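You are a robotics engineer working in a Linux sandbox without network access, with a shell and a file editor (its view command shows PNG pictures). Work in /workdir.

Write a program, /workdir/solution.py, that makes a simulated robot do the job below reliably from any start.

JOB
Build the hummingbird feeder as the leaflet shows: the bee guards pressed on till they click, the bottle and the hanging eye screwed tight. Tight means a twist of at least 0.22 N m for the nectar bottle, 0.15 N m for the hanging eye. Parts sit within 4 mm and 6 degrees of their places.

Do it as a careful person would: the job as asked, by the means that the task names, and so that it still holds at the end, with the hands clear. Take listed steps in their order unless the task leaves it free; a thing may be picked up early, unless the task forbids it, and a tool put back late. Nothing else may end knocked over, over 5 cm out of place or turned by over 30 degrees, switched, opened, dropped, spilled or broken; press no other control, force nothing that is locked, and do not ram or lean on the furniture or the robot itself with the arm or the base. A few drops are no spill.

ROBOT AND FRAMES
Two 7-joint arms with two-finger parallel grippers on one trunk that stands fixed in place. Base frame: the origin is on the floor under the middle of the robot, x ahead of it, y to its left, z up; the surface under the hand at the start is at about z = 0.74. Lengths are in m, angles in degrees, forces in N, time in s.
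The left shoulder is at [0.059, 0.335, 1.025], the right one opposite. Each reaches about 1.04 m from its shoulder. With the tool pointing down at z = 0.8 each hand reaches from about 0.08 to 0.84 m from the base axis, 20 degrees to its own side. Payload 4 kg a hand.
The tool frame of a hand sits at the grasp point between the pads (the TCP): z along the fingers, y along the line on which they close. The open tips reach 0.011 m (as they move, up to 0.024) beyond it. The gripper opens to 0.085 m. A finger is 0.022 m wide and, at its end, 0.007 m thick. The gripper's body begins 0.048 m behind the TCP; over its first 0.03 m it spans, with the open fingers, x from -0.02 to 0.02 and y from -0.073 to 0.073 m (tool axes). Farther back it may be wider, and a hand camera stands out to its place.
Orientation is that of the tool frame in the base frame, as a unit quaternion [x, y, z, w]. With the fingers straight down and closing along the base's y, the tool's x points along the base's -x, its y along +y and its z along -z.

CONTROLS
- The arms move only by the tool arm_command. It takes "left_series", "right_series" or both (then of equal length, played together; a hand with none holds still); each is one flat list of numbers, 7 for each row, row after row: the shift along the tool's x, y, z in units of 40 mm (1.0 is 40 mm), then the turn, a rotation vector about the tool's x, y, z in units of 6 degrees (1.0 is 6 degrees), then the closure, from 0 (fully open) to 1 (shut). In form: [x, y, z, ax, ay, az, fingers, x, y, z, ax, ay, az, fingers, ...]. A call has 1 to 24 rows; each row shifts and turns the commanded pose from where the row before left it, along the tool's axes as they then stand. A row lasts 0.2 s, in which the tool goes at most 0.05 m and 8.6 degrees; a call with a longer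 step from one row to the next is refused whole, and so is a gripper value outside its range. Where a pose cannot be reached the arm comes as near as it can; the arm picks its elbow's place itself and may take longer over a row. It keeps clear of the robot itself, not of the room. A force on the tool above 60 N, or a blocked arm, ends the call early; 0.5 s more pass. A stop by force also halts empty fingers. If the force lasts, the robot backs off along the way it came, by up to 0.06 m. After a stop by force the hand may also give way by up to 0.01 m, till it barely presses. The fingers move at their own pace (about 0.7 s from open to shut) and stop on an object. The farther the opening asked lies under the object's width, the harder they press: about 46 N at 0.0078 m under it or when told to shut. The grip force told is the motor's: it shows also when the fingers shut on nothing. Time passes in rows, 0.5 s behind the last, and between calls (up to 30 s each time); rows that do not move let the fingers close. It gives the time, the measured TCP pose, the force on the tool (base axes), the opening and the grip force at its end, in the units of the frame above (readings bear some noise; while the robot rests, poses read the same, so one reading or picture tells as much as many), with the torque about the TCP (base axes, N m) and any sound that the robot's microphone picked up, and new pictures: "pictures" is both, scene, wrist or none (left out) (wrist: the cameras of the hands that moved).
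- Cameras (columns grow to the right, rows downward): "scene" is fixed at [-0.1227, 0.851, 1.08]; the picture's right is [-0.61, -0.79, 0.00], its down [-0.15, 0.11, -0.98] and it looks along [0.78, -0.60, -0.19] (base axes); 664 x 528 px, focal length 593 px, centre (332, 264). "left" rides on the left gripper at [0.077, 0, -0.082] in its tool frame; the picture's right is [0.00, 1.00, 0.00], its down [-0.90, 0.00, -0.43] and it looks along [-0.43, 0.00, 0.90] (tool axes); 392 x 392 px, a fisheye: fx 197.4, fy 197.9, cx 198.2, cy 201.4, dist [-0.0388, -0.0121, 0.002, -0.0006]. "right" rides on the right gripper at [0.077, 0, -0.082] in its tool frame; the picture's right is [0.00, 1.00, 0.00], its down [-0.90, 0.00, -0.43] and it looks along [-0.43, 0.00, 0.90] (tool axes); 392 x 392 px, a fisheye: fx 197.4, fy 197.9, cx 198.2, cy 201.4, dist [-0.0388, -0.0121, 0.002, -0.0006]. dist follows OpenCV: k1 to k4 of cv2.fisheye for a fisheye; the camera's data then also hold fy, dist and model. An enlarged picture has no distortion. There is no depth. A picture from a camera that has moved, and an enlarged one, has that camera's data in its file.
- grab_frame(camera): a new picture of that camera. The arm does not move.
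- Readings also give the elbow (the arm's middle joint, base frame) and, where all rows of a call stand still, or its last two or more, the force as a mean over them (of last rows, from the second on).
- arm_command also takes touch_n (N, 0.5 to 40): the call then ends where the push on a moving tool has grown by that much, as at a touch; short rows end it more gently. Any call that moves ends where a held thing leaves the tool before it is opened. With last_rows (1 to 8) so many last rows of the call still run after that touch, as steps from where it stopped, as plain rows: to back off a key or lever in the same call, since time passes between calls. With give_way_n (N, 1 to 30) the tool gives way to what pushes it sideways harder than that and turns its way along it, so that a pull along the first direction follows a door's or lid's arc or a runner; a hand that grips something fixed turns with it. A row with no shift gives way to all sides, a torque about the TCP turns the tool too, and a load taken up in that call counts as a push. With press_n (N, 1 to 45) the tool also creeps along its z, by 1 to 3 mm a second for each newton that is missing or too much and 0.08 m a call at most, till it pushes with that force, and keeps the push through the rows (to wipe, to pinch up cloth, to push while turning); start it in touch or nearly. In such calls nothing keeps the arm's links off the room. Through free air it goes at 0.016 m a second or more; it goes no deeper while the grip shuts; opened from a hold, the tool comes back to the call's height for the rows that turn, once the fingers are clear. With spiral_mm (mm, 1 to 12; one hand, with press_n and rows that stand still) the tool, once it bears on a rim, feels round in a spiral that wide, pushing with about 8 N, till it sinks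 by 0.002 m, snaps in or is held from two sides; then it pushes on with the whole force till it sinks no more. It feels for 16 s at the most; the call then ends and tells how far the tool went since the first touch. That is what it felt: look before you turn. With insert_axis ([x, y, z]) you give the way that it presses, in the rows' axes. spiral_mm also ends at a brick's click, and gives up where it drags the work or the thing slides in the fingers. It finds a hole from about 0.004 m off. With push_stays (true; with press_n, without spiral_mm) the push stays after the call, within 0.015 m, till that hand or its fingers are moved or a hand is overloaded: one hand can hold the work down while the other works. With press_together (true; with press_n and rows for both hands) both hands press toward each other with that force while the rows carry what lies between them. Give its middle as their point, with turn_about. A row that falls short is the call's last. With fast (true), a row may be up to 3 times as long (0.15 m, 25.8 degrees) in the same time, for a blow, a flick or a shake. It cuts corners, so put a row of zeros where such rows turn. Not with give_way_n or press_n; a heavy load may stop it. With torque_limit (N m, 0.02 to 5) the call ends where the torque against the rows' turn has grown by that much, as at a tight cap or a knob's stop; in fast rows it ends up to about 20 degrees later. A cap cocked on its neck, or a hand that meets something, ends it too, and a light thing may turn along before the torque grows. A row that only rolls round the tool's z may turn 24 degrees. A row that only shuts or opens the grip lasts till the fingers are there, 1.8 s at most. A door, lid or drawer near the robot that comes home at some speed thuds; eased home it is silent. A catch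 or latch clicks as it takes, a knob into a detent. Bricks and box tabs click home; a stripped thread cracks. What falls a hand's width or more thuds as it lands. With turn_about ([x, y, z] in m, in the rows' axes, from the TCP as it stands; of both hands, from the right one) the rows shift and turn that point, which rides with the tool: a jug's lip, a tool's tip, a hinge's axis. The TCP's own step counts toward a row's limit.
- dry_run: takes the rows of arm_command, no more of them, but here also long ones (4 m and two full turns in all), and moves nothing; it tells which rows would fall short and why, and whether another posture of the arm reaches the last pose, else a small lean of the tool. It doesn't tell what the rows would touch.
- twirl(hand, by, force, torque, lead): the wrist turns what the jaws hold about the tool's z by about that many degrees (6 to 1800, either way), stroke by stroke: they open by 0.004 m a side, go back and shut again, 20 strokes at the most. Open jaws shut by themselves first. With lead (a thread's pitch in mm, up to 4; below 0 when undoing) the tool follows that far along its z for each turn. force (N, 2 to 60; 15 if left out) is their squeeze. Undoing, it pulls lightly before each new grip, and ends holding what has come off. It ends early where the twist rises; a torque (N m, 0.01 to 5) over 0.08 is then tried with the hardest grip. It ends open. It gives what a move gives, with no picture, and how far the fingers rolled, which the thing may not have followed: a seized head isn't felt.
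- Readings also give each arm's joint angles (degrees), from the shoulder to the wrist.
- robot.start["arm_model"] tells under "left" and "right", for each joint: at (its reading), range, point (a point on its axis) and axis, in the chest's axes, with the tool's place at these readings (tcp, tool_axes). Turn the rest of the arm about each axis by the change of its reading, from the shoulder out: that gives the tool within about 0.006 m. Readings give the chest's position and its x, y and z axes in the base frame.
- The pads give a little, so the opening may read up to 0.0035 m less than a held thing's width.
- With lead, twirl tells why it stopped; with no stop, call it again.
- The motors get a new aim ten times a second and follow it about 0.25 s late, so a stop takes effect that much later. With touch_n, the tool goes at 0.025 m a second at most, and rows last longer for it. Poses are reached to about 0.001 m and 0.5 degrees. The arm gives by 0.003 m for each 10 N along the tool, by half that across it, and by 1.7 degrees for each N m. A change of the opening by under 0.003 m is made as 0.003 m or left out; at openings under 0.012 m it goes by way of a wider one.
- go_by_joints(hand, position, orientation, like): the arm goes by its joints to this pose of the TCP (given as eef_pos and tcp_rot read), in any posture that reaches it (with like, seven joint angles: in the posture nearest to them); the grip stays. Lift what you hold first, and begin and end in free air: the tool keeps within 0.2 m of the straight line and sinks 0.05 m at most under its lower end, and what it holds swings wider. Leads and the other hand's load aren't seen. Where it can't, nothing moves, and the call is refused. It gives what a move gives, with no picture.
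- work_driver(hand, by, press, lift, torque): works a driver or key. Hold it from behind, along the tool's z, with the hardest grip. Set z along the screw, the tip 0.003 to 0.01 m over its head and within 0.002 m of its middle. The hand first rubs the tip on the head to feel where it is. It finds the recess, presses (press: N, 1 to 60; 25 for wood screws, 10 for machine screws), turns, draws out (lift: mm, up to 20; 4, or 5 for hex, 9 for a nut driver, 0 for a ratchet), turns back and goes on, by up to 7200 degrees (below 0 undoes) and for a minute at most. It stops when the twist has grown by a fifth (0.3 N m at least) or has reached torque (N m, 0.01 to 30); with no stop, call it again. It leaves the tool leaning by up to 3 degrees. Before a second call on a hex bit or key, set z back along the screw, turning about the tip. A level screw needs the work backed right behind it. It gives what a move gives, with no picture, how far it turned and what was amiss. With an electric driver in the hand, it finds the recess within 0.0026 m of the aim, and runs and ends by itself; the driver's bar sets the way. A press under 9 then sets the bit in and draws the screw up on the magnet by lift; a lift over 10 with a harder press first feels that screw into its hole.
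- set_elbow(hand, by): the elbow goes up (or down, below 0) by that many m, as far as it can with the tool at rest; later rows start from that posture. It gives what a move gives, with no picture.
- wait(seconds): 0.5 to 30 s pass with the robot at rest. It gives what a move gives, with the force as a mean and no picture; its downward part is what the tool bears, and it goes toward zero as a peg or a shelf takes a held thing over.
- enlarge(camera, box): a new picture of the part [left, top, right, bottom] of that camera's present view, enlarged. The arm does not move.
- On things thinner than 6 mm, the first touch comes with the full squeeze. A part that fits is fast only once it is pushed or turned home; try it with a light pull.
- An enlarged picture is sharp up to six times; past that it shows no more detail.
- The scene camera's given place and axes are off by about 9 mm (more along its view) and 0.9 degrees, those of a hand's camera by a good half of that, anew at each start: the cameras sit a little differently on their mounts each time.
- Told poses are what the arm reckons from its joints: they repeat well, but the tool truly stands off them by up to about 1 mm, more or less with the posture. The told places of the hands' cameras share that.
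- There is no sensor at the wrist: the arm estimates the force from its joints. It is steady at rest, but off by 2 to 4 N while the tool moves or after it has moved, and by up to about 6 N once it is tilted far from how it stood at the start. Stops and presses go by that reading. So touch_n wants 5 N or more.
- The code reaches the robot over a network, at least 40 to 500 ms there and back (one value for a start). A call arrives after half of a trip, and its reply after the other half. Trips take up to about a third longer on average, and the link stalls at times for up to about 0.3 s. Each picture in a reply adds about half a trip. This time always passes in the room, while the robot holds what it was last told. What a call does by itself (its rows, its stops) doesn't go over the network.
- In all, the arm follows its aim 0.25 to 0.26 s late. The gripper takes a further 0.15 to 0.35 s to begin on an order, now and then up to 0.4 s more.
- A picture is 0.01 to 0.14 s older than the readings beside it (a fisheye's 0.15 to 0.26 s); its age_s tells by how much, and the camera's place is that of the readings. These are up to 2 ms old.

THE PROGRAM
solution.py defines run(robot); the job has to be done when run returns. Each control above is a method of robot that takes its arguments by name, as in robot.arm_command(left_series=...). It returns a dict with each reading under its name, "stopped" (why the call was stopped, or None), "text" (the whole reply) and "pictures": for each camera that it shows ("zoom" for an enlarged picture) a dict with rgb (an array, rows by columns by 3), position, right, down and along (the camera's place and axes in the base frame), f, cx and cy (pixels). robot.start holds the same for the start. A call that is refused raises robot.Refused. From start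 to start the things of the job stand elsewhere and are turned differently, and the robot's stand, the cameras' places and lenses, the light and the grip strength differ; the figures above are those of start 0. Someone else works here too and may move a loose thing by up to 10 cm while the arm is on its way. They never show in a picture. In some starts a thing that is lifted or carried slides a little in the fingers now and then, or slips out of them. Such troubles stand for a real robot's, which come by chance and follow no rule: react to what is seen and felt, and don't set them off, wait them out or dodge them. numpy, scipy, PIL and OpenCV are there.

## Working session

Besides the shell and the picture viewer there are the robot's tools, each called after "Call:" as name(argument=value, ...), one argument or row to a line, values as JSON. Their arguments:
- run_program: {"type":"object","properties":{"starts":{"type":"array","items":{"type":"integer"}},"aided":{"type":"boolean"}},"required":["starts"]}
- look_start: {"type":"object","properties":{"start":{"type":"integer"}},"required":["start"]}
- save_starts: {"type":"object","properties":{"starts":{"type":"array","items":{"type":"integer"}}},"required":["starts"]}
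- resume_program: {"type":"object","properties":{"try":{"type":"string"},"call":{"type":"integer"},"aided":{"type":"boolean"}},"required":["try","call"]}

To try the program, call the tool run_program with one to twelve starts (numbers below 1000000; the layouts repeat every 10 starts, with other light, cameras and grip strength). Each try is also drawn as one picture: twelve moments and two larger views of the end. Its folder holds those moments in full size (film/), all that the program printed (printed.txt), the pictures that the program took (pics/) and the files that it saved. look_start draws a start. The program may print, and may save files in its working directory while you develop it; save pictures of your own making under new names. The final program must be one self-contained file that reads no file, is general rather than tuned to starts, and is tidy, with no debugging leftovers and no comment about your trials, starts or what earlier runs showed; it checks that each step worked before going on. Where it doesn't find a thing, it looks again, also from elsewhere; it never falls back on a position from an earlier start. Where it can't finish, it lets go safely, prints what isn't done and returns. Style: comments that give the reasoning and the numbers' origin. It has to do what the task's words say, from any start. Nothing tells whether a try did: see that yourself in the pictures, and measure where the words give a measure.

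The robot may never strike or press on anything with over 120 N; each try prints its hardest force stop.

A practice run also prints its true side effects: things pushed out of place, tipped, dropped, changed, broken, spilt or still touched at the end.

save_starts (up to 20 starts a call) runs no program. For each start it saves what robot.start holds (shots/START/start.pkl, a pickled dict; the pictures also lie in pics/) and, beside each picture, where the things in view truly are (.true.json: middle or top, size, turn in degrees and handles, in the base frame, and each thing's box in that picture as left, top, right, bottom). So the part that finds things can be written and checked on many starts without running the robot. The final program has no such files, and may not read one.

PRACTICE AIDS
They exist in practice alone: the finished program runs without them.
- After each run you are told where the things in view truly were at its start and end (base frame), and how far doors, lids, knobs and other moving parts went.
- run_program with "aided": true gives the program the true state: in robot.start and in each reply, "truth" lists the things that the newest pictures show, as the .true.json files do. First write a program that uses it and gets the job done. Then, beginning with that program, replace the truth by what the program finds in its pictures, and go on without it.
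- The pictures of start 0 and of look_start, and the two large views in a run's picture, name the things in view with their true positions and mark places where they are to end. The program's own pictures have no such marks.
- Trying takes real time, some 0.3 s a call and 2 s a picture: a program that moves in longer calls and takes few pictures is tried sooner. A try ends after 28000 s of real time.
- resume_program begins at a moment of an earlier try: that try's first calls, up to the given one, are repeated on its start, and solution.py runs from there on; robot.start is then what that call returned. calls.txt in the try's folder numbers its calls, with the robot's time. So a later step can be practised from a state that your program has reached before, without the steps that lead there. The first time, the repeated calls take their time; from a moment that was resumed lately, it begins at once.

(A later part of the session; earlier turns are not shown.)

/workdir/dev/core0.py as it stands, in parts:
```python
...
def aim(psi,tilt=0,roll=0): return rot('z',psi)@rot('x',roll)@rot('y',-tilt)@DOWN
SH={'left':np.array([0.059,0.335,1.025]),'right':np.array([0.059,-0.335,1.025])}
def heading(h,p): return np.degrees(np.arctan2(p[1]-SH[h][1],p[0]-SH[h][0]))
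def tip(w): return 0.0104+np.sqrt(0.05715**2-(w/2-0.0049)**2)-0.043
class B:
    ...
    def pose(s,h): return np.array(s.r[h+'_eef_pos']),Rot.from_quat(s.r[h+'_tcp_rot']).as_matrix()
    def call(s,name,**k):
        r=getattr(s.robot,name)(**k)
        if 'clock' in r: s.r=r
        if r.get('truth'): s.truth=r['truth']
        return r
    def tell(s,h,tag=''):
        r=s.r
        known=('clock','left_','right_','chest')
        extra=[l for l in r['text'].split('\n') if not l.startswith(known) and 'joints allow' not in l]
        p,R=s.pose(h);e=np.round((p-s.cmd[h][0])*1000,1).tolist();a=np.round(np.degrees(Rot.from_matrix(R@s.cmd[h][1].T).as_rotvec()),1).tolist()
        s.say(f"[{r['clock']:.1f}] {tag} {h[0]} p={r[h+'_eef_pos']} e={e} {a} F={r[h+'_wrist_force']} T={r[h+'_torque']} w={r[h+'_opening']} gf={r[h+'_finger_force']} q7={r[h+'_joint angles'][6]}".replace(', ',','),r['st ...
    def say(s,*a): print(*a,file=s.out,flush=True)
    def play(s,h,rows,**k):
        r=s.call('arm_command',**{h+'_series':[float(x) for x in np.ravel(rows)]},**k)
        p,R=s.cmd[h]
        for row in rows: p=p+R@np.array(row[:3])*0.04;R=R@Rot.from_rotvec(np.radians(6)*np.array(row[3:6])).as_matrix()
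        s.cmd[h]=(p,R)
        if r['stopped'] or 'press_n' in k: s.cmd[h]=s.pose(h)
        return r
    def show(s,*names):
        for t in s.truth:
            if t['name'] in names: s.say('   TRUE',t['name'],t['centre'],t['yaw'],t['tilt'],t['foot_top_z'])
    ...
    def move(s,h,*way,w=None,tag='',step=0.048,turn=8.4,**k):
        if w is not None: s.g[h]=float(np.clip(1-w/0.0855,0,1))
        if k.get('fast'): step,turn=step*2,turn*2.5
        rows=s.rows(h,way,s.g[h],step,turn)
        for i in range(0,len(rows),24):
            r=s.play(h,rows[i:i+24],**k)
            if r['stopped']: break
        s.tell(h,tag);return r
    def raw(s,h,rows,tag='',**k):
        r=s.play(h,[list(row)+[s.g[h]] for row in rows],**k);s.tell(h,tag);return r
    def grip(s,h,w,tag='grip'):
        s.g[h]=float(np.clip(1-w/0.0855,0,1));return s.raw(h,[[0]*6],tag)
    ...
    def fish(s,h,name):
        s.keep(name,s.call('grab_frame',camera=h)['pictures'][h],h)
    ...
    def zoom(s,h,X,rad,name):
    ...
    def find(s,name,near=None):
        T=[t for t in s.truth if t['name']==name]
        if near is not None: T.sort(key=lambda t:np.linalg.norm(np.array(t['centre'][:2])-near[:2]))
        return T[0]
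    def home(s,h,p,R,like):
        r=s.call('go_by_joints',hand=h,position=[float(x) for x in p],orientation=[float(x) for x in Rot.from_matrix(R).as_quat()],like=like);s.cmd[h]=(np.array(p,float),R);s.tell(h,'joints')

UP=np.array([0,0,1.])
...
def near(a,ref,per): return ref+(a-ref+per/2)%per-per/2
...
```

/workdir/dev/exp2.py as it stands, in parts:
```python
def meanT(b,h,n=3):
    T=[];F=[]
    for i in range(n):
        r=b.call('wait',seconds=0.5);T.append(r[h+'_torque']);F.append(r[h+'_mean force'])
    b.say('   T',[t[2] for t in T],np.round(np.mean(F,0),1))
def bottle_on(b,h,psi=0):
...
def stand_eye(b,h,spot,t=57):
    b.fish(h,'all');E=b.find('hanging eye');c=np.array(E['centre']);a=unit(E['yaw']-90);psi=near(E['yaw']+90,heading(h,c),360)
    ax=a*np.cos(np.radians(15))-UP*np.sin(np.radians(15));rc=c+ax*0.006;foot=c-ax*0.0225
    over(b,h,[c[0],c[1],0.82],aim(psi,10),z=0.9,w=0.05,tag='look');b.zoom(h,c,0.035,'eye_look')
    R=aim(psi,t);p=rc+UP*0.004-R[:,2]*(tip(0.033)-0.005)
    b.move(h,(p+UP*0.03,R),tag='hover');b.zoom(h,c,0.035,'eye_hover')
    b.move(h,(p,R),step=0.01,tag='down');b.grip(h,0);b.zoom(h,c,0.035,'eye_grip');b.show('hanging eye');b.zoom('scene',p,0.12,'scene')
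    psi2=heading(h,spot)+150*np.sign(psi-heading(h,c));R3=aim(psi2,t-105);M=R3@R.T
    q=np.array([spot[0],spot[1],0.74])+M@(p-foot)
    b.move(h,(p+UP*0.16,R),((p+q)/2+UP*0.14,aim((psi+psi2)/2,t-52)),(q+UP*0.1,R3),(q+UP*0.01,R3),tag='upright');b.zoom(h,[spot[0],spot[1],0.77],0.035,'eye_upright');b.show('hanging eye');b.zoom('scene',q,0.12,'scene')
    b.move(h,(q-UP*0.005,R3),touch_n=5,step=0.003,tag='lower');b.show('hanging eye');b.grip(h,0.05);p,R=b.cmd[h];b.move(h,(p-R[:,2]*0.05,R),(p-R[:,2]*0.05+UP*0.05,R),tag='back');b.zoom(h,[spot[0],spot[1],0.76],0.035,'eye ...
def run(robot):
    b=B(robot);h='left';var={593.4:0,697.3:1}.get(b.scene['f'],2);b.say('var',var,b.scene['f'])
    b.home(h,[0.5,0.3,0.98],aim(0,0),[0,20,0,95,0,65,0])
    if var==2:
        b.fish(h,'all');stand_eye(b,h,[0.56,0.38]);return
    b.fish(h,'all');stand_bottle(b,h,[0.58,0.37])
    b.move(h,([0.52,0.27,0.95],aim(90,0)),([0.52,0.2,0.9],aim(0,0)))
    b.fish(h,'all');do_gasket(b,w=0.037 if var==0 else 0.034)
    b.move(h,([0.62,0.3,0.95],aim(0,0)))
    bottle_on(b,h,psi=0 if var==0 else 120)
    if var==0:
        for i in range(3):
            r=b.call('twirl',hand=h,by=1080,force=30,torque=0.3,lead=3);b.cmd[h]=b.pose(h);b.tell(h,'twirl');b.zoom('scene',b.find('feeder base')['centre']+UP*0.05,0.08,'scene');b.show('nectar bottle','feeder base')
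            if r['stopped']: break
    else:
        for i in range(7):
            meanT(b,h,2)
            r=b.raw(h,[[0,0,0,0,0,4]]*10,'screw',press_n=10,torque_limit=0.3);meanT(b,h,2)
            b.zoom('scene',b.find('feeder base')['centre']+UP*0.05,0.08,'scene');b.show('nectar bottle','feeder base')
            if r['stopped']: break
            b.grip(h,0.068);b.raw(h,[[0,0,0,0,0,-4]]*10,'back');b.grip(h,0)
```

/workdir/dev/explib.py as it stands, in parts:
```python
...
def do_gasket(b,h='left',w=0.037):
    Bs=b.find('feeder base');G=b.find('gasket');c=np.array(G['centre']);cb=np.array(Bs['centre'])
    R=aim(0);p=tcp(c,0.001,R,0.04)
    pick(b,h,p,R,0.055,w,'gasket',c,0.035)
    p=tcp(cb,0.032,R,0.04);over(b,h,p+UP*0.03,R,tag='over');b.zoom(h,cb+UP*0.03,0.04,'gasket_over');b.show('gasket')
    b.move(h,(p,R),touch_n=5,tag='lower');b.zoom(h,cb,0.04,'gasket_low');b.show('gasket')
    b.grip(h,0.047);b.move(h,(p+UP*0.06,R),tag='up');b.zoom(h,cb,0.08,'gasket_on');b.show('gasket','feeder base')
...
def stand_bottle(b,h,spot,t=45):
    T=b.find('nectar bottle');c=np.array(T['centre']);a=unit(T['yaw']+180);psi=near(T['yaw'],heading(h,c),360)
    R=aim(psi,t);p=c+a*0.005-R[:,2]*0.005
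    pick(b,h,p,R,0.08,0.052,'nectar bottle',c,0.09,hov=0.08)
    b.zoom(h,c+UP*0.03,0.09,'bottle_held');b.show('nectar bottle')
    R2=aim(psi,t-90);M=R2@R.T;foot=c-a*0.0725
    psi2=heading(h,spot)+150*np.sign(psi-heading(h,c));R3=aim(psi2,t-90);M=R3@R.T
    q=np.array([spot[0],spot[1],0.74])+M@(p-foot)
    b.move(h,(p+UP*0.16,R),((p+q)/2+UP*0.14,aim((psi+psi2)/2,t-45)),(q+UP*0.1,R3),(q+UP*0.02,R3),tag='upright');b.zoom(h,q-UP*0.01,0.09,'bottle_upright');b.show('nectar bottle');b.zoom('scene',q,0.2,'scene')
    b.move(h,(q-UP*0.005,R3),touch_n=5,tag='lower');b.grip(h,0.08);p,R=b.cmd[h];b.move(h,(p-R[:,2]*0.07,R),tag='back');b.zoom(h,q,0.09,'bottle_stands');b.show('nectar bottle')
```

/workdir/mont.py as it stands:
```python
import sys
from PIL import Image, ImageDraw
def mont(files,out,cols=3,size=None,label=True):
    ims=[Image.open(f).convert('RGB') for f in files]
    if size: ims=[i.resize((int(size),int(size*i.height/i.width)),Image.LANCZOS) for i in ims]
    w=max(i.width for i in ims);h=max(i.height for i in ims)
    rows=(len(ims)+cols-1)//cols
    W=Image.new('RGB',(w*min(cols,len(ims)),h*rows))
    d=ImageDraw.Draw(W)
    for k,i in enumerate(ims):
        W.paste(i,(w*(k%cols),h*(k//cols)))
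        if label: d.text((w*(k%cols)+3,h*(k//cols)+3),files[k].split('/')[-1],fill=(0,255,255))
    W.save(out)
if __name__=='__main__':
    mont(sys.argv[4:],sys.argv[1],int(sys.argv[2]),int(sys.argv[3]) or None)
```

Call:
run_program(
  starts=[0,10,20],
  aided=true,
)

```text
start 0: the program ran to its end; ended at 68 s after 45 calls; force stops 0; side effects: none; picture: runs/006_start0/film.png
truly, at the start (base frame, m): feeder base middle [0.72, 0.257, 0.767], turned 91.0 degrees; perch ring middle [0.74, 0.492, 0.747], turned -136.0 degrees; gasket middle [0.534, 0.274, 0.743], turned 100.0 degrees; feeder flower middle [0.585, 0.01, 0.747], turned 26.0 degrees; feeder flower middle [0.715, -0.046, 0.747], turned 58.0 degrees; feeder flower middle [0.66, -0.252, 0.747], turned 138.0 degrees; feeder flower middle [0.551, -0.096, 0.747], turned 89.0 degrees; feeder flower middle [0.691, -0.178, 0.747], turned -15.0 degrees; ant moat middle [0.706, 0.077, 0.75], turned -106.0 degrees; bee guard middle [0.521, -0.144, 0.747], turned -50.0 degrees; bee guard middle [0.51, 0.224, 0.747], turned 60.0 degrees; bee guard middle [0.817, -0.051, 0.747], turned 140.0 degrees; bee guard middle [0.763, -0.11, 0.747], turned 180.0 degrees; bee guard middle [0.497, 0.055, 0.747], turned -147.0 degrees; nectar bottle middle [0.58, 0.196, 0.769], turned -86.0 degrees; hanging eye middle [0.636, -0.054, 0.748], turned -54.0 degrees
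truly, at the end (base frame, m): feeder base middle [0.72, 0.257, 0.767], turned 91.0 degrees; perch ring middle [0.74, 0.492, 0.747], turned -136.0 degrees; gasket middle [0.534, 0.274, 0.743], turned 100.0 degrees; feeder flower middle [0.585, 0.01, 0.747], turned 26.0 degrees; feeder flower middle [0.715, -0.046, 0.747], turned 58.0 degrees; feeder flower middle [0.66, -0.252, 0.747], turned 138.0 degrees; feeder flower middle [0.551, -0.096, 0.747], turned 89.0 degrees; feeder flower middle [0.691, -0.178, 0.747], turned -15.0 degrees; ant moat middle [0.706, 0.077, 0.75], turned -106.0 degrees; bee guard middle [0.521, -0.144, 0.747], turned -50.0 degrees; bee guard middle [0.51, 0.224, 0.747], turned 60.0 degrees; bee guard middle [0.817, -0.051, 0.747], turned 140.0 degrees; bee guard middle [0.763, -0.11, 0.747], turned 180.0 degrees; bee guard middle [0.497, 0.055, 0.747], turned -147.0 degrees; nectar bottle middle [0.58, 0.371, 0.812], turned -146.0 degrees; hanging eye middle [0.636, -0.054, 0.748], turned -54.0 degrees

start 10: the program ran to its end; ended at 111 s after 67 calls; force stops 0; side effects: none; picture: runs/006_start10/film.png
truly, at the start (base frame, m): feeder base middle [0.72, 0.257, 0.767], turned 91.0 degrees; perch ring middle [0.74, 0.492, 0.747], turned -136.0 degrees; gasket middle [0.534, 0.274, 0.743], turned 100.0 degrees; feeder flower middle [0.585, 0.01, 0.747], turned 26.0 degrees; feeder flower middle [0.715, -0.046, 0.747], turned 58.0 degrees; feeder flower middle [0.66, -0.252, 0.747], turned 138.0 degrees; feeder flower middle [0.551, -0.096, 0.747], turned 89.0 degrees; feeder flower middle [0.691, -0.178, 0.747], turned -15.0 degrees; ant moat middle [0.706, 0.077, 0.75], turned -106.0 degrees;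 bee guard middle [0.521, -0.144, 0.747], turned -50.0 degrees; bee guard middle [0.511, 0.224, 0.747], turned 60.0 degrees; bee guard middle [0.817, -0.052, 0.747], turned 140.0 degrees; bee guard middle [0.763, -0.11, 0.747], turned 180.0 degrees; bee guard middle [0.497, 0.055, 0.747], turned -147.0 degrees; nectar bottle middle [0.58, 0.196, 0.769], turned -86.0 degrees; hanging eye middle [0.636, -0.055, 0.748], turned -54.0 degrees
truly, at the end (base frame, m): feeder base middle [0.728, 0.194, 0.767], turned 103.0 degrees; perch ring middle [0.74, 0.492, 0.747], turned -136.0 degrees; gasket middle [0.534, 0.274, 0.743], turned 100.0 degrees; feeder flower middle [0.585, 0.01, 0.747], turned 26.0 degrees; feeder flower middle [0.715, -0.046, 0.747], turned 58.0 degrees; feeder flower middle [0.66, -0.252, 0.747], turned 138.0 degrees; feeder flower middle [0.551, -0.096, 0.747], turned 89.0 degrees; feeder flower middle [0.691, -0.178, 0.747], turned -15.0 degrees; ant moat middle [0.706, 0.077, 0.75], turned -106.0 degrees; bee guard middle [0.521, -0.144, 0.747], turned -50.0 degrees; bee guard middle [0.511, 0.224, 0.747], turned 60.0 degrees; bee guard middle [0.817, -0.052, 0.747], turned 140.0 degrees; bee guard middle [0.763, -0.11, 0.747], turned 180.0 degrees; bee guard middle [0.497, 0.055, 0.747], turned -147.0 degrees; nectar bottle middle [0.581, 0.371, 0.812], turned -146.0 degrees; hanging eye middle [0.636, -0.055, 0.748], turned -54.0 degrees

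start 20: the program ran to its end; ended at 35 s after 19 calls; force stops 0; side effects: none; picture: runs/006_start20/film.png
truly, at the start (base frame, m): feeder base middle [0.72, 0.257, 0.767], turned 91.0 degrees; perch ring middle [0.74, 0.492, 0.747], turned -136.0 degrees; gasket middle [0.534, 0.274, 0.743], turned 100.0 degrees; feeder flower middle [0.585, 0.01, 0.747], turned 26.0 degrees; feeder flower middle [0.715, -0.046, 0.747], turned 58.0 degrees; feeder flower middle [0.66, -0.252, 0.747], turned 138.0 degrees; feeder flower middle [0.551, -0.096, 0.747], turned 89.0 degrees; feeder flower middle [0.691, -0.178, 0.747], turned -15.0 degrees; ant moat middle [0.706, 0.077, 0.75], turned -106.0 degrees; bee guard middle [0.521, -0.144, 0.747], turned -50.0 degrees; bee guard middle [0.511, 0.224, 0.747], turned 60.0 degrees; bee guard middle [0.817, -0.052, 0.747], turned 140.0 degrees; bee guard middle [0.763, -0.11, 0.747], turned 180.0 degrees; bee guard middle [0.497, 0.055, 0.747], turned -147.0 degrees; nectar bottle middle [0.58, 0.196, 0.769], turned -86.0 degrees; hanging eye middle [0.636, -0.055, 0.748], turned -54.0 degrees
truly, at the end (base frame, m): feeder base middle [0.72, 0.257, 0.767], turned 91.0 degrees; perch ring middle [0.74, 0.492, 0.747], turned -136.0 degrees; gasket middle [0.534, 0.274, 0.743], turned 100.0 degrees; feeder flower middle [0.585, 0.01, 0.747], turned 26.0 degrees; feeder flower middle [0.715, -0.046, 0.747], turned 58.0 degrees; feeder flower middle [0.66, -0.252, 0.747], turned 138.0 degrees; feeder flower middle [0.551, -0.096, 0.747], turned 89.0 degrees; feeder flower middle [0.691, -0.178, 0.747], turned -15.0 degrees; ant moat middle [0.706, 0.077, 0.75], turned -106.0 degrees; bee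 guard middle [0.521, -0.144, 0.747], turned -50.0 degrees; bee guard middle [0.511, 0.224, 0.747], turned 60.0 degrees; bee guard middle [0.817, -0.052, 0.747], turned 140.0 degrees; bee guard middle [0.763, -0.11, 0.747], turned 180.0 degrees; bee guard middle [0.497, 0.055, 0.747], turned -147.0 degrees; nectar bottle middle [0.58, 0.196, 0.769], turned -86.0 degrees; hanging eye middle [0.656, -0.026, 0.748], turned -10.0 degrees
```

```bash
cd /workdir; for d in $(ls -d runs/* | tail -3); do echo == $d; cut -c1-420 $d/log.txt | sed -n '/hover gasket\|var 2/,$p' | sed 's/ e=[^F]*F=/ F=/'; done
```

```text
== runs/006_start0
[39.0] hover gasket l p=[0.53,0.2584,0.8667] F=[-0.2,-1.7,-0.8] T=[0.24,-0.29,0.03] w=0.0549 gf=0.0 q7=175.3  ['left hand out of reach, approached as far as the arm can: row 2 (row 2: joint 5, 7 at its end (1 is at the shoulder); short by 0.017 m and 0.0 degrees)']
[40.6] down l p=[0.53,0.2579,0.8174] F=[-0.6,0.4,-1.8] T=[0.0,-0.37,-0.06] w=0.0549 gf=0.1 q7=175.8  
[41.9] grip l p=[0.5301,0.2577,0.8174] F=[-1.3,0.3,-1.9] T=[0.03,-0.46,-0.05] w=0.0369 gf=0.0 q7=175.8  
   TRUE gasket [0.534, 0.274, 0.743] 100.0 0 [0.74, 0.746]
[43.4] lift l p=[0.5303,0.2577,0.8472] F=[-1.6,0.6,-1.2] T=[-0.12,-0.25,0.0] w=0.0369 gf=0.1 q7=175.5  
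[45.7] over l p=[0.7161,0.242,0.8794] F=[0.0,0.1,-0.1] T=[0.18,-0.07,-0.08] w=0.0369 gf=0.0 q7=175.3  
   TRUE gasket [0.534, 0.274, 0.743] 100.0 0 [0.74, 0.746]
[48.0] lower l p=[0.7162,0.2423,0.8486] F=[0.1,0.4,2.1] T=[0.0,-0.13,0.15] w=0.0369 gf=0.0 q7=175.6  
   TRUE gasket [0.534, 0.274, 0.743] 100.0 0 [0.74, 0.746]
[49.7] grip l p=[0.7161,0.2423,0.8486] F=[0.1,0.5,2.0] T=[0.01,-0.12,0.16] w=0.0468 gf=0.0 q7=175.6  
[50.8] up l p=[0.7159,0.2429,0.909] F=[-2.0,-1.6,-1.6] T=[0.3,-0.35,-0.05] w=0.0468 gf=0.1 q7=175.4  
   TRUE feeder base [0.72, 0.257, 0.767] 91.0 0 [0.74, 0.794]
   TRUE gasket [0.534, 0.274, 0.743] 100.0 0 [0.74, 0.746]
[52.4]  l p=[0.6653,0.2613,0.9563] F=[1.5,-0.7,-0.2] T=[0.13,0.08,0.05] w=0.0468 gf=0.0 q7=175.4  ['left hand out of reach, approached as far as the arm can: row 3 (row 3: joint 5, 7 at its end (1 is at the shoulder); short by 0.037 m and 1.0 degrees)']
[54.2] hover l p=[0.6611,0.2691,0.9524] F=[-1.2,-1.4,-0.2] T=[0.25,-0.4,-0.01] w=0.0777 gf=0.1 q7=175.5  ['left hand out of reach, approached as far as the arm can: row 1 (row 1: joint 5, 7 at its end (1 is at the shoulder); short by 0.034 m and 1.0 degrees)']
[56.0] down l p=[0.661,0.2684,0.8828] F=[-0.8,0.5,2.0] T=[0.04,-0.23,-0.06] w=0.0777 gf=0.1 q7=176.0  
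[58.4] grip l p=[0.6607,0.2684,0.8826] F=[-0.7,0.3,1.8] T=[0.05,-0.22,-0.08] w=0.0 gf=37.2 q7=176.0  
   TRUE nectar bottle [0.58, 0.371, 0.812] -146.0 0 [0.74, 0.885]
[61.6] over l p=[0.7437,0.2042,0.9589] F=[-2.2,0.8,1.1] T=[-0.18,-0.44,0.05] w=0.0 gf=36.6 q7=168.3  ['left hand out of reach, approached as far as the arm can: row 5 (row 5: joint 4 at its end (1 is at the shoulder); short by 0.031 m and 0.0 degrees)']
   TRUE feeder base [0.72, 0.257, 0.767] 91.0 0 [0.74, 0.794]
   TRUE nectar bottle [0.58, 0.371, 0.812] -146.0 0 [0.74, 0.885]
[64.7] lower l p=[0.7432,0.2045,0.9315] F=[0.3,-0.6,0.1] T=[0.2,-0.03,0.11] w=0.0 gf=36.7 q7=171.8  
   TRUE feeder base [0.72, 0.257, 0.767] 91.0 0 [0.74, 0.794]
   TRUE nectar bottle [0.58, 0.371, 0.812] -146.0 0 [0.74, 0.885]
[67.3] twirl l p=[0.7433,0.2048,0.9312] F=[0.2,-0.7,0.2] T=[0.17,0.04,0.15] w=0.0 gf=37.0 q7=171.9 the jaws are shut, and hold nothing ['fingers rolled: 0.0', 'strokes: 0', 'stopped: the jaws are shut, and hold nothing']
   TRUE feeder base [0.72, 0.257, 0.767] 91.0 0 [0.74, 0.794]
   TRUE nectar bottle [0.58, 0.371, 0.812] -146.0 0 [0.74, 0.885]
== runs/006_start10
[36.4] hover gasket l p=[0.5323,0.2625,0.8661] F=[1.3,-1.7,1.1] T=[0.12,-0.1,0.08] w=0.0548 gf=0.1 q7=175.6  ['left hand out of reach, approached as far as the arm can: row 2 (row 2: joint 5, 7 at its end (1 is at the shoulder); short by 0.013 m and 1.0 degrees)']
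[37.9] down l p=[0.5321,0.2624,0.816] F=[-1.3,-0.7,2.0] T=[0.11,-0.25,0.07] w=0.0548 gf=0.1 q7=176.2  
[39.1] grip l p=[0.532,0.2624,0.8161] F=[-1.3,-0.6,2.0] T=[0.1,-0.24,0.08] w=0.0336 gf=0.0 q7=176.3  
   TRUE gasket [0.534, 0.274, 0.743] 100.0 0 [0.74, 0.746]
[40.4] lift l p=[0.5319,0.2627,0.8463] F=[0.6,-1.5,0.8] T=[0.2,0.03,-0.11] w=0.0336 gf=0.0 q7=175.9  
[42.7] over l p=[0.718,0.2479,0.8767] F=[-0.6,0.1,0.4] T=[0.03,-0.04,0.19] w=0.0336 gf=0.0 q7=175.5  
   TRUE gasket [0.534, 0.274, 0.743] 100.0 0 [0.74, 0.746]
[44.9] lower l p=[0.7181,0.248,0.8467] F=[0.7,-1.0,3.0] T=[0.31,0.07,0.27] w=0.0336 gf=0.1 q7=175.8  
   TRUE gasket [0.534, 0.274, 0.743] 100.0 0 [0.74, 0.746]
[46.4] grip l p=[0.718,0.2477,0.8474] F=[0.6,-1.0,3.0] T=[0.28,0.04,0.26] w=0.0468 gf=0.1 q7=175.8  
[47.6] up l p=[0.7181,0.2479,0.9075] F=[-0.2,-1.0,0.8] T=[0.06,-0.18,0.04] w=0.0468 gf=0.0 q7=175.5  
   TRUE feeder base [0.72, 0.257, 0.767] 91.0 0 [0.74, 0.794]
   TRUE gasket [0.534, 0.274, 0.743] 100.0 0 [0.74, 0.746]
[49.1]  l p=[0.6682,0.2666,0.9551] F=[-0.4,-1.9,1.1] T=[0.31,-0.14,-0.03] w=0.0468 gf=0.0 q7=175.5  ['left hand out of reach, approached as far as the arm can: row 3 (row 3: joint 5, 7 at its end (1 is at the shoulder); short by 0.037 m and 1.0 degrees)']
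[53.2] hover l p=[0.627,0.3367,0.918] F=[-0.4,-1.4,2.1] T=[0.25,-0.06,0.17] w=0.0776 gf=0.2 q7=81.8  
[55.0] down l p=[0.6274,0.3369,0.8482] F=[-0.1,-0.8,2.0] T=[0.05,0.12,0.02] w=0.0776 gf=0.0 q7=84.3  
[56.6] grip l p=[0.6273,0.337,0.8478] F=[0.0,-0.6,1.6] T=[-0.01,0.13,0.06] w=0.0 gf=37.6 q7=84.4  
   TRUE nectar bottle [0.581, 0.371, 0.812] -146.0 0 [0.74, 0.885]
[59.7] over l p=[0.7591,0.2333,0.9235] F=[0.0,-1.0,1.0] T=[0.12,-0.1,0.14] w=0.0 gf=37.8 q7=51.4  ['left hand out of reach, approached as far as the arm can: row 6 (row 6: joint 4 at its end (1 is at the shoulder); short by 0.012 m and 0.0 degrees)']
   TRUE feeder base [0.72, 0.257, 0.767] 91.0 0 [0.74, 0.794]
   TRUE nectar bottle [0.581, 0.371, 0.812] -146.0 0 [0.74, 0.885]
[62.6] lower l p=[0.7583,0.233,0.8966] F=[0.7,-0.9,1.5] T=[0.1,0.02,0.13] w=0.0 gf=37.8 q7=57.2  
   TRUE feeder base [0.72, 0.257, 0.767] 91.0 0 [0.74, 0.794]
   TRUE nectar bottle [0.581, 0.371, 0.812] -146.0 0 [0.74, 0.885]
   T [0.14, 0.15] [ 0.7 -0.9  1.4]
[69.6] screw l p=[0.7588,0.2324,0.8574] F=[-0.5,-1.0,0.5] T=[0.23,-0.18,-0.02] w=0.0 gf=38.3 q7=176.4  ['left hand out of reach, approached as far as the arm can: row 6 (row 6: joint 5, 7 at its end (1 is at the shoulder); short by 0.0 m and 20.0 degrees)']
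   T [0.07, 0.1] [-0.2 -2.4  1.6]
   TRUE feeder base [0.72, 0.257, 0.767] 91.0 0 [0.74, 0.794]
   TRUE nectar bottle [0.581, 0.371, 0.812] -146.0 0 [0.74, 0.885]
[73.9] grip l p=[0.7591,0.2324,0.8577] F=[-0.2,-2.6,1.8] T=[0.46,-0.2,0.09] w=0.0676 gf=0.0 q7=176.1  
[79.0] back l p=[0.7594,0.2338,0.8577] F=[-0.4,-1.7,1.7] T=[0.27,-0.12,-0.05] w=0.0676 gf=0.0 q7=-53.8  
[80.9] grip l p=[0.7594,0.2336,0.8578] F=[-0.5,-1.9,1.7] T=[0.28,-0.14,-0.03] w=0.0 gf=37.5 q7=-53.7  
   T [-0.07, -0.06] [-0.5 -1.8  1.8]
[93.9] screw l p=[0.761,0.2342,0.794] F=[-1.8,-0.7,9.0] T=[0.28,-0.1,0.04] w=0.0 gf=36.8 q7=176.7  ['left hand out of reach, approached as far as the arm can: row 10 (row 10: joint 5, 7 at its end (1 is at the shoulder); short by 0.0 m and 0.0 degrees)']
   T [-0.06, -0.06] [-0.5 -0.4  9. ]
   TRUE feeder base [0.731, 0.273, 0.767] 76.0 0 [0.74, 0.794]
   TRUE nectar bottle [0.581, 0.371, 0.812] -146.0 0 [0.74, 0.885]
[98.7] grip l p=[0.7609,0.2344,0.7936] F=[-0.8,-2.3,1.0] T=[0.43,-0.18,0.05] w=0.0676 gf=0.0 q7=176.0  
[103.6] back l p=[0.7595,0.2332,0.7871] F=[-0.6,-1.8,0.8] T=[0.13,0.17,-0.04] w=0.068 gf=1.0 q7=-49.9  
[105.6] grip l p=[0.7602,0.2331,0.7943] F=[-0.8,-1.3,10.7] T=[0.15,-0.04,-0.04] w=0.0 gf=36.8 q7=-49.4  
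   T [-0.04, -0.02] [-0.8 -1.3 10.7]
[108.9] screw l p=[0.7608,0.2321,0.7942] F=[-0.3,-0.7,1.4] T=[0.24,-0.09,0.03] w=0.0 gf=37.6 q7=-43.1 stopped in row 1 (left hand): the held thing left the tool; the commanded pose is now the measured one ['stopped in row 1 (left hand): the held thing left the tool; the commanded pose is now the measured one']
   T [0.03, 0.05] [-0.3 -1.   1.4]
   TRUE feeder base [0.728, 0.194, 0.767] 103.0 0 [0.74, 0.794]
   TRUE nectar bottle [0.581, 0.371, 0.812] -146.0 0 [0.74, 0.885]
== runs/006_start20
var 2 697.6
[8.4] joints l p=[0.4994,0.2996,0.9806] F=[-1.1,0.4,-0.4] T=[0.06,-0.08,0.0] w=0.0851 gf=0.1 q7=-4.1  
[12.2] look l p=[0.6361,-0.055,0.82] F=[-1.1,1.2,-1.0] T=[-0.16,-0.29,0.06] w=0.0506 gf=0.0 q7=-73.0  
[17.1] hover l p=[0.6187,-0.0671,0.7904] F=[-1.1,3.4,-0.4] T=[-0.07,0.07,-0.24] w=0.0506 gf=0.0 q7=-128.6  
[18.7] down l p=[0.6182,-0.0674,0.7606] F=[-1.3,3.3,-3.2] T=[0.04,-0.3,-0.41] w=0.0506 gf=0.0 q7=-130.0  
[20.6] grip l p=[0.6175,-0.0684,0.7617] F=[-1.9,3.8,-0.4] T=[0.04,-0.15,-0.34] w=0.0 gf=35.1 q7=-129.7 stopped in row 1 (left hand): the held thing left the tool; the commanded pose is now the measured one ['stopped in row 1 (left hand): the held thing left the tool; the commanded pose is now the measured one']
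   TRUE hanging eye [0.656, -0.026, 0.748] -10.0 105 [0.73, 0.765]
[27.2] upright l p=[0.6183,-0.0673,0.8709] F=[-1.2,2.2,-3.0] T=[0.16,-0.32,-0.19] w=0.0 gf=35.4 q7=-94.5  ['left hand out of reach, approached as far as the arm can: row 1 (row 1: the arm would meet the other arm; short by 0.045 m and 0.0 degrees)']
   TRUE hanging eye [0.656, -0.026, 0.748] -10.0 105 [0.73, 0.765]
[32.0] lower l p=[0.6297,-0.0595,0.8745] F=[-2.8,2.1,-2.3] T=[0.17,-0.38,-0.01] w=0.0 gf=35.0 q7=-65.0  
   TRUE hanging eye [0.656, -0.026, 0.748] -10.0 105 [0.73, 0.765]
[33.5] grip l p=[0.6297,-0.0594,0.8744] F=[-2.9,2.0,-2.3] T=[0.18,-0.39,-0.03] w=0.0496 gf=0.0 q7=-65.0  
[34.4] back l p=[0.6213,-0.0659,0.8822] F=[-1.3,1.5,-1.2] T=[0.21,-0.07,-0.13] w=0.0496 gf=0.1 q7=-65.3  ['left hand out of reach, approached as far as the arm can: row 1 (row 1: the arm would meet the other arm; short by 0.011 m and 0.0 degrees)']
   TRUE hanging eye [0.656, -0.026, 0.748] -10.0 105 [0.73, 0.765]
```

```bash
cd /workdir && python3 mont.py pics/a.png 4 480 runs/006_start20/00[2-5]*.png; head -c 0 /dev/null; grep -v TRUE runs/006_start0/log.txt | head -12 | cut -c1-170
```

```text
var 0 593.4
[8.3] joints l p=[0.5006,0.2999,0.9804] e=[0.6,-0.1,0.4] [-0.1,0.1,0.0] F=[-0.3,-0.6,-0.2] T=[0.09,-0.26,-0.06] w=0.0852 gf=0.0 q7=-4.0  
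[11.9] hover nectar bottle l p=[0.5788,0.2042,0.8521] e=[-0.6,-0.3,-0.4] [0.2,-0.1,0.1] F=[-1.3,-0.1,0.0] T=[0.05,-0.07,0.26] w=0.0804 gf=0.0 q7=104.0  
[13.8] down l p=[0.5794,0.2039,0.7719] e=[-0.0,-0.6,-0.6] [-0.0,-0.0,-0.0] F=[-2.4,-0.5,0.3] T=[0.2,-0.23,0.39] w=0.0804 gf=0.0 q7=108.3  
[15.8] grip l p=[0.5795,0.2044,0.7723] e=[0.1,-0.1,-0.2] [0.0,-0.1,0.1] F=[-2.2,-0.4,0.6] T=[0.2,-0.26,0.4] w=0.0579 gf=26.2 q7=108.3  
[17.2] lift l p=[0.5792,0.2045,0.8025] e=[-0.2,-0.0,-0.0] [0.1,-0.1,0.1] F=[-3.1,-1.1,-2.1] T=[-0.03,-0.25,0.32] w=0.0579 gf=27.2 q7=107.4  
[23.2] upright l p=[0.5773,0.3687,0.8413] e=[0.2,0.7,0.3] [0.2,0.1,0.1] F=[0.5,0.4,1.1] T=[-0.1,-0.12,-0.12] w=0.0579 gf=27.4 q7=26.8  
[25.9] lower l p=[0.5778,0.3686,0.8214] e=[0.0,0.0,0.0] [0.0,0.0,0.0] F=[1.4,1.4,2.5] T=[-0.13,0.24,0.04] w=0.0579 gf=26.9 q7=22.6 stopped in row 1 (left hand): the force
[27.9] grip l p=[0.577,0.3678,0.82] e=[-0.8,-0.8,-1.4] [-0.1,-0.0,-0.1] F=[2.3,1.2,2.2] T=[-0.06,0.4,0.02] w=0.0795 gf=0.1 q7=22.3  
[29.0] back l p=[0.5355,0.34,0.8706] e=[-1.4,-0.7,-0.3] [-0.2,-0.2,-0.2] F=[2.1,-0.1,-0.3] T=[0.28,0.01,-0.06] w=0.0795 gf=0.1 q7=28.3  
[37.1]  l p=[0.519,0.1995,0.9001] e=[-1.0,-0.5,0.1] [-0.1,-0.1,-0.5] F=[-1.5,0.5,0.5] T=[-0.02,-0.34,-0.03] w=0.0795 gf=0.0 q7=175.5  
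[39.0] hover gasket l p=[0.53,0.2584,0.8667] e=[-4.0,-15.6,53.2] [0.1,-0.1,0.1] F=[-0.2,-1.7,-0.8] T=[0.24,-0.29,0.03] w=0.0549 gf=0.0 q7=175.3  ['left hand out of reach,
```

View /workdir/pics/a.png

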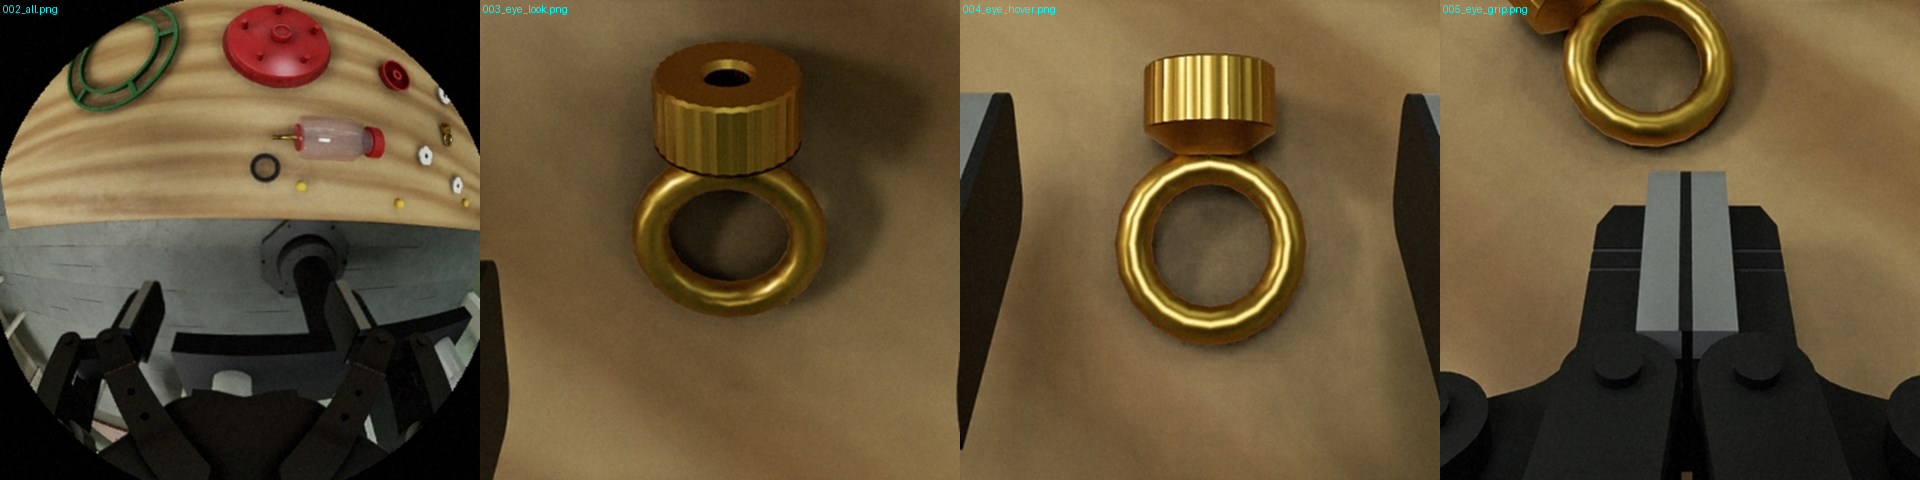

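```bash
cd /workdir && cat >> dev/core0.py <<'EOF'

def wrist(h,p,R):
    S=SH[h];v=p-0.3095*R[:,2]-S;d=np.linalg.norm(v);u=v/d
    n=np.cross(UP,u);n/=np.linalg.norm(n)
    B_=np.arccos(np.clip((0.3144**2+d*d-0.4208**2)/(2*0.3144*d),-1,1))
    f=u*np.cos(B_)+np.cross(n,u)*np.sin(B_);z=R[:,2]
    a=np.cross(f,z);j6=np.degrees(np.arctan2(np.linalg.norm(a),f@z));a/=np.linalg.norm(a)
    j5=np.degrees(np.arctan2(np.cross(n,a)@f,n@a))
    y=-R[:,1];j7=np.degrees(np.arctan2(np.cross(a,y)@z,a@y))
    return d,j5,j6,j7
def split(h,p,R):
    z=R[:,2];ax=np.cross(-UP,z);s=np.linalg.norm(ax);v=ax*np.arctan2(s,-z[2])/max(s,1e-9)
    M=Rot.from_rotvec(-v).as_matrix()@R;psi=np.degrees(np.arctan2(M[1,0],M[0,0]))
    return v,near(psi,heading(h,p-0.3095*z)-wrist(h,p,R)[3],360)
def sweep(b,h,*way,**k):
    p0,R0=b.cmd[h];out=[]
    for p1,R1 in way:
        p1=np.array(p1,float);v0,s0=split(h,p0,R0);v1,s1=split(h,p1,R1)
        n=int(np.ceil(max(np.linalg.norm(p1-p0)/0.047,np.hypot(s1-s0,np.degrees(np.linalg.norm(v1-v0)))/8,1)))
        for t in np.arange(1,n+1)/n: out.append((p0+(p1-p0)*t,Rot.from_rotvec(v0+(v1-v0)*t).as_matrix()@aim(s0+(s1-s0)*t)))
        p0,R0=p1,R1
    r=b.move(h,*out,**k);b.say('    model',np.round(wrist(h,p0,R0),2),'true',r[h+'_joint angles']);return r
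def over(b,h,p,R,z=0.86,**k):
    p0,R0=b.cmd[h];way=[]
    if p0[2]<z-0.01: way.append(([p0[0],p0[1],z],R0))
    way.append(([p[0],p[1],max(z,p[2])],R))
    if p[2]<z: way.append((p,R))
    return sweep(b,h,*way,**k)
def best_stand(h,spot,rel,t):
    out=[]
    for psi in range(0,360,10):
        R=aim(psi,t);p=np.array([spot[0],spot[1],0.74])+R@rel;d,j5,j6,j7=wrist(h,p,R)
        out.append((min((0.72-d)*500,110-abs(j5),j6-15,112-j6,160-abs(j7)),psi))
    return max(out)
EOF
python3 - <<'EOF'
s=open('/workdir/dev/core0.py').read()
s=s.replace("if r['stopped'] or 'press_n' in k:","if r['stopped'] or 'press_n' in k or 'out of reach' in r['text']:")
open('/workdir/dev/core0.py','w').write(s)
s=open('/workdir/dev/explib.py').read()
s=s.replace("psi2=heading(h,spot)+150*np.sign(psi-heading(h,c));R3","m,psi2=best_stand(h,spot,R.T@(p-foot)*0,t-90);b.say('stand',m,psi2);R3")
s=s.replace("b.move(h,(p+UP*0.16,R),((p+q)/2+UP*0.14,aim((psi+psi2)/2,t-45)),(q+UP*0.1,R3),(q+UP*0.02,R3),tag='upright')","sweep(b,h,(p+UP*0.12,R),(q+UP*0.07,R3),(q+UP*0.02,R3),tag='upright')")
open('/workdir/dev/explib.py','w').write(s)
s=open('/workdir/dev/exp2.py').read()
s=s.replace("psi2=heading(h,spot)+150*np.sign(psi-heading(h,c));R3","m,psi2=best_stand(h,spot,np.zeros(3),t-105);b.say('stand',m,psi2);R3")
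s=s.replace("b.move(h,(p+UP*0.16,R),((p+q)/2+UP*0.14,aim((psi+psi2)/2,t-52)),(q+UP*0.1,R3),(q+UP*0.01,R3),tag='upright')","sweep(b,h,(p+UP*0.1,R),(q+UP*0.09,R3),(q+UP*0.01,R3),tag='upright')")
s=s.replace("R=aim(psi,t);p=rc+UP*0.004-R[:,2]*(tip(0.033)-0.005)","R=aim(psi,t);corner=rc*[1,1,0]+UP*0.7408-a*0.0027;p=corner+R[:,0]*0.011-R[:,2]*tip(0.033)")
s=s.replace("b.move(h,(p+UP*0.03,R),tag='hover')","sweep(b,h,(p+UP*0.03,R),tag='hover')")
s=s.replace("b.grip(h,0);b.zoom(h,c,0.035,'eye_grip')","b.grip(h,0.038);b.grip(h,0.026);b.zoom(h,c,0.035,'eye_grip')")
s=s[:s.index('def run(robot)')]
open('/workdir/dev/explib2.py','w').write(s)
EOF
cat > dev/exp3.py <<'EOF'
def run(robot):
    b=B(robot);h='left';var={593.4:0,697.3:1,697.6:2}.get(b.scene['f'],3);b.say('var',var,b.scene['f'])
    if var>=2: sweep(b,'right',([0.35,-0.5,1.0],b.pose('right')[1]))
    b.home(h,[0.5,0.3,0.98],aim(0,0),[0,20,0,95,0,65,0])
    if var>=2:
        b.fish(h,'all');stand_eye(b,h,[0.56,0.40],t=57 if var==2 else 52);return
    b.fish(h,'all');stand_bottle(b,h,[0.58,0.37])
    sweep(b,h,([0.52,0.27,0.95],aim(0,0)))
    b.fish(h,'all');do_gasket(b,w=0.037 if var==0 else 0.034)
    sweep(b,h,([0.62,0.3,0.95],aim(0,0)))
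    bottle_on(b,h,psi=0 if var==0 else 120)
    if var==0:
        for i in range(3):
            r=b.call('twirl',hand=h,by=1080,force=30,torque=0.3,lead=3);b.cmd[h]=b.pose(h);b.tell(h,'twirl');b.zoom('scene',b.find('feeder base')['centre']+UP*0.05,0.08,'scene');b.show('nectar bottle','feeder base')
            if r['stopped']: break
    else:
        for i in range(7):
            meanT(b,h,2)
            r=b.raw(h,[[0,0,0,0,0,4]]*10,'screw',press_n=10,torque_limit=0.3);meanT(b,h,2)
            b.zoom('scene',b.find('feeder base')['centre']+UP*0.05,0.08,'scene');b.show('nectar bottle','feeder base')
            if r['stopped']: break
            b.grip(h,0.068);b.raw(h,[[0,0,0,0,0,-4]]*10,'back');b.grip(h,0)
EOF
cat dev/core0.py dev/explib.py dev/explib2.py dev/exp3.py > solution.py; python3 -c "
from solution import *
print(wrist('left',np.array([0.5,0.3,0.98]),aim(0)), wrist('left',np.array([0.579,0.204,0.852]),aim(-86,45)),wrist('left',np.array([0.4598,0.14,1.04]),aim(0,25)))
print(best_stand('left',[0.58,0.37],np.zeros(3),-45),best_stand('left',[0.56,0.4],np.zeros(3),-48))
"
```

```text
(np.float64(0.5154282200268046), np.float64(-3.207622166062145e-16), np.float64(66.2088402380298), np.float64(-4.537772507906655)) (np.float64(0.5142786973339529), np.float64(-53.960715218125856), np.float64(60.4549730517089), np.float64(132.32182021673668)) (np.float64(0.4452486896470602), np.float64(19.46798377586614), np.float64(47.939364048841405), np.float64(-46.5297337862952))
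(np.float64(48.3398912987844), 270) (np.float64(47.11590014998156), 270)
```

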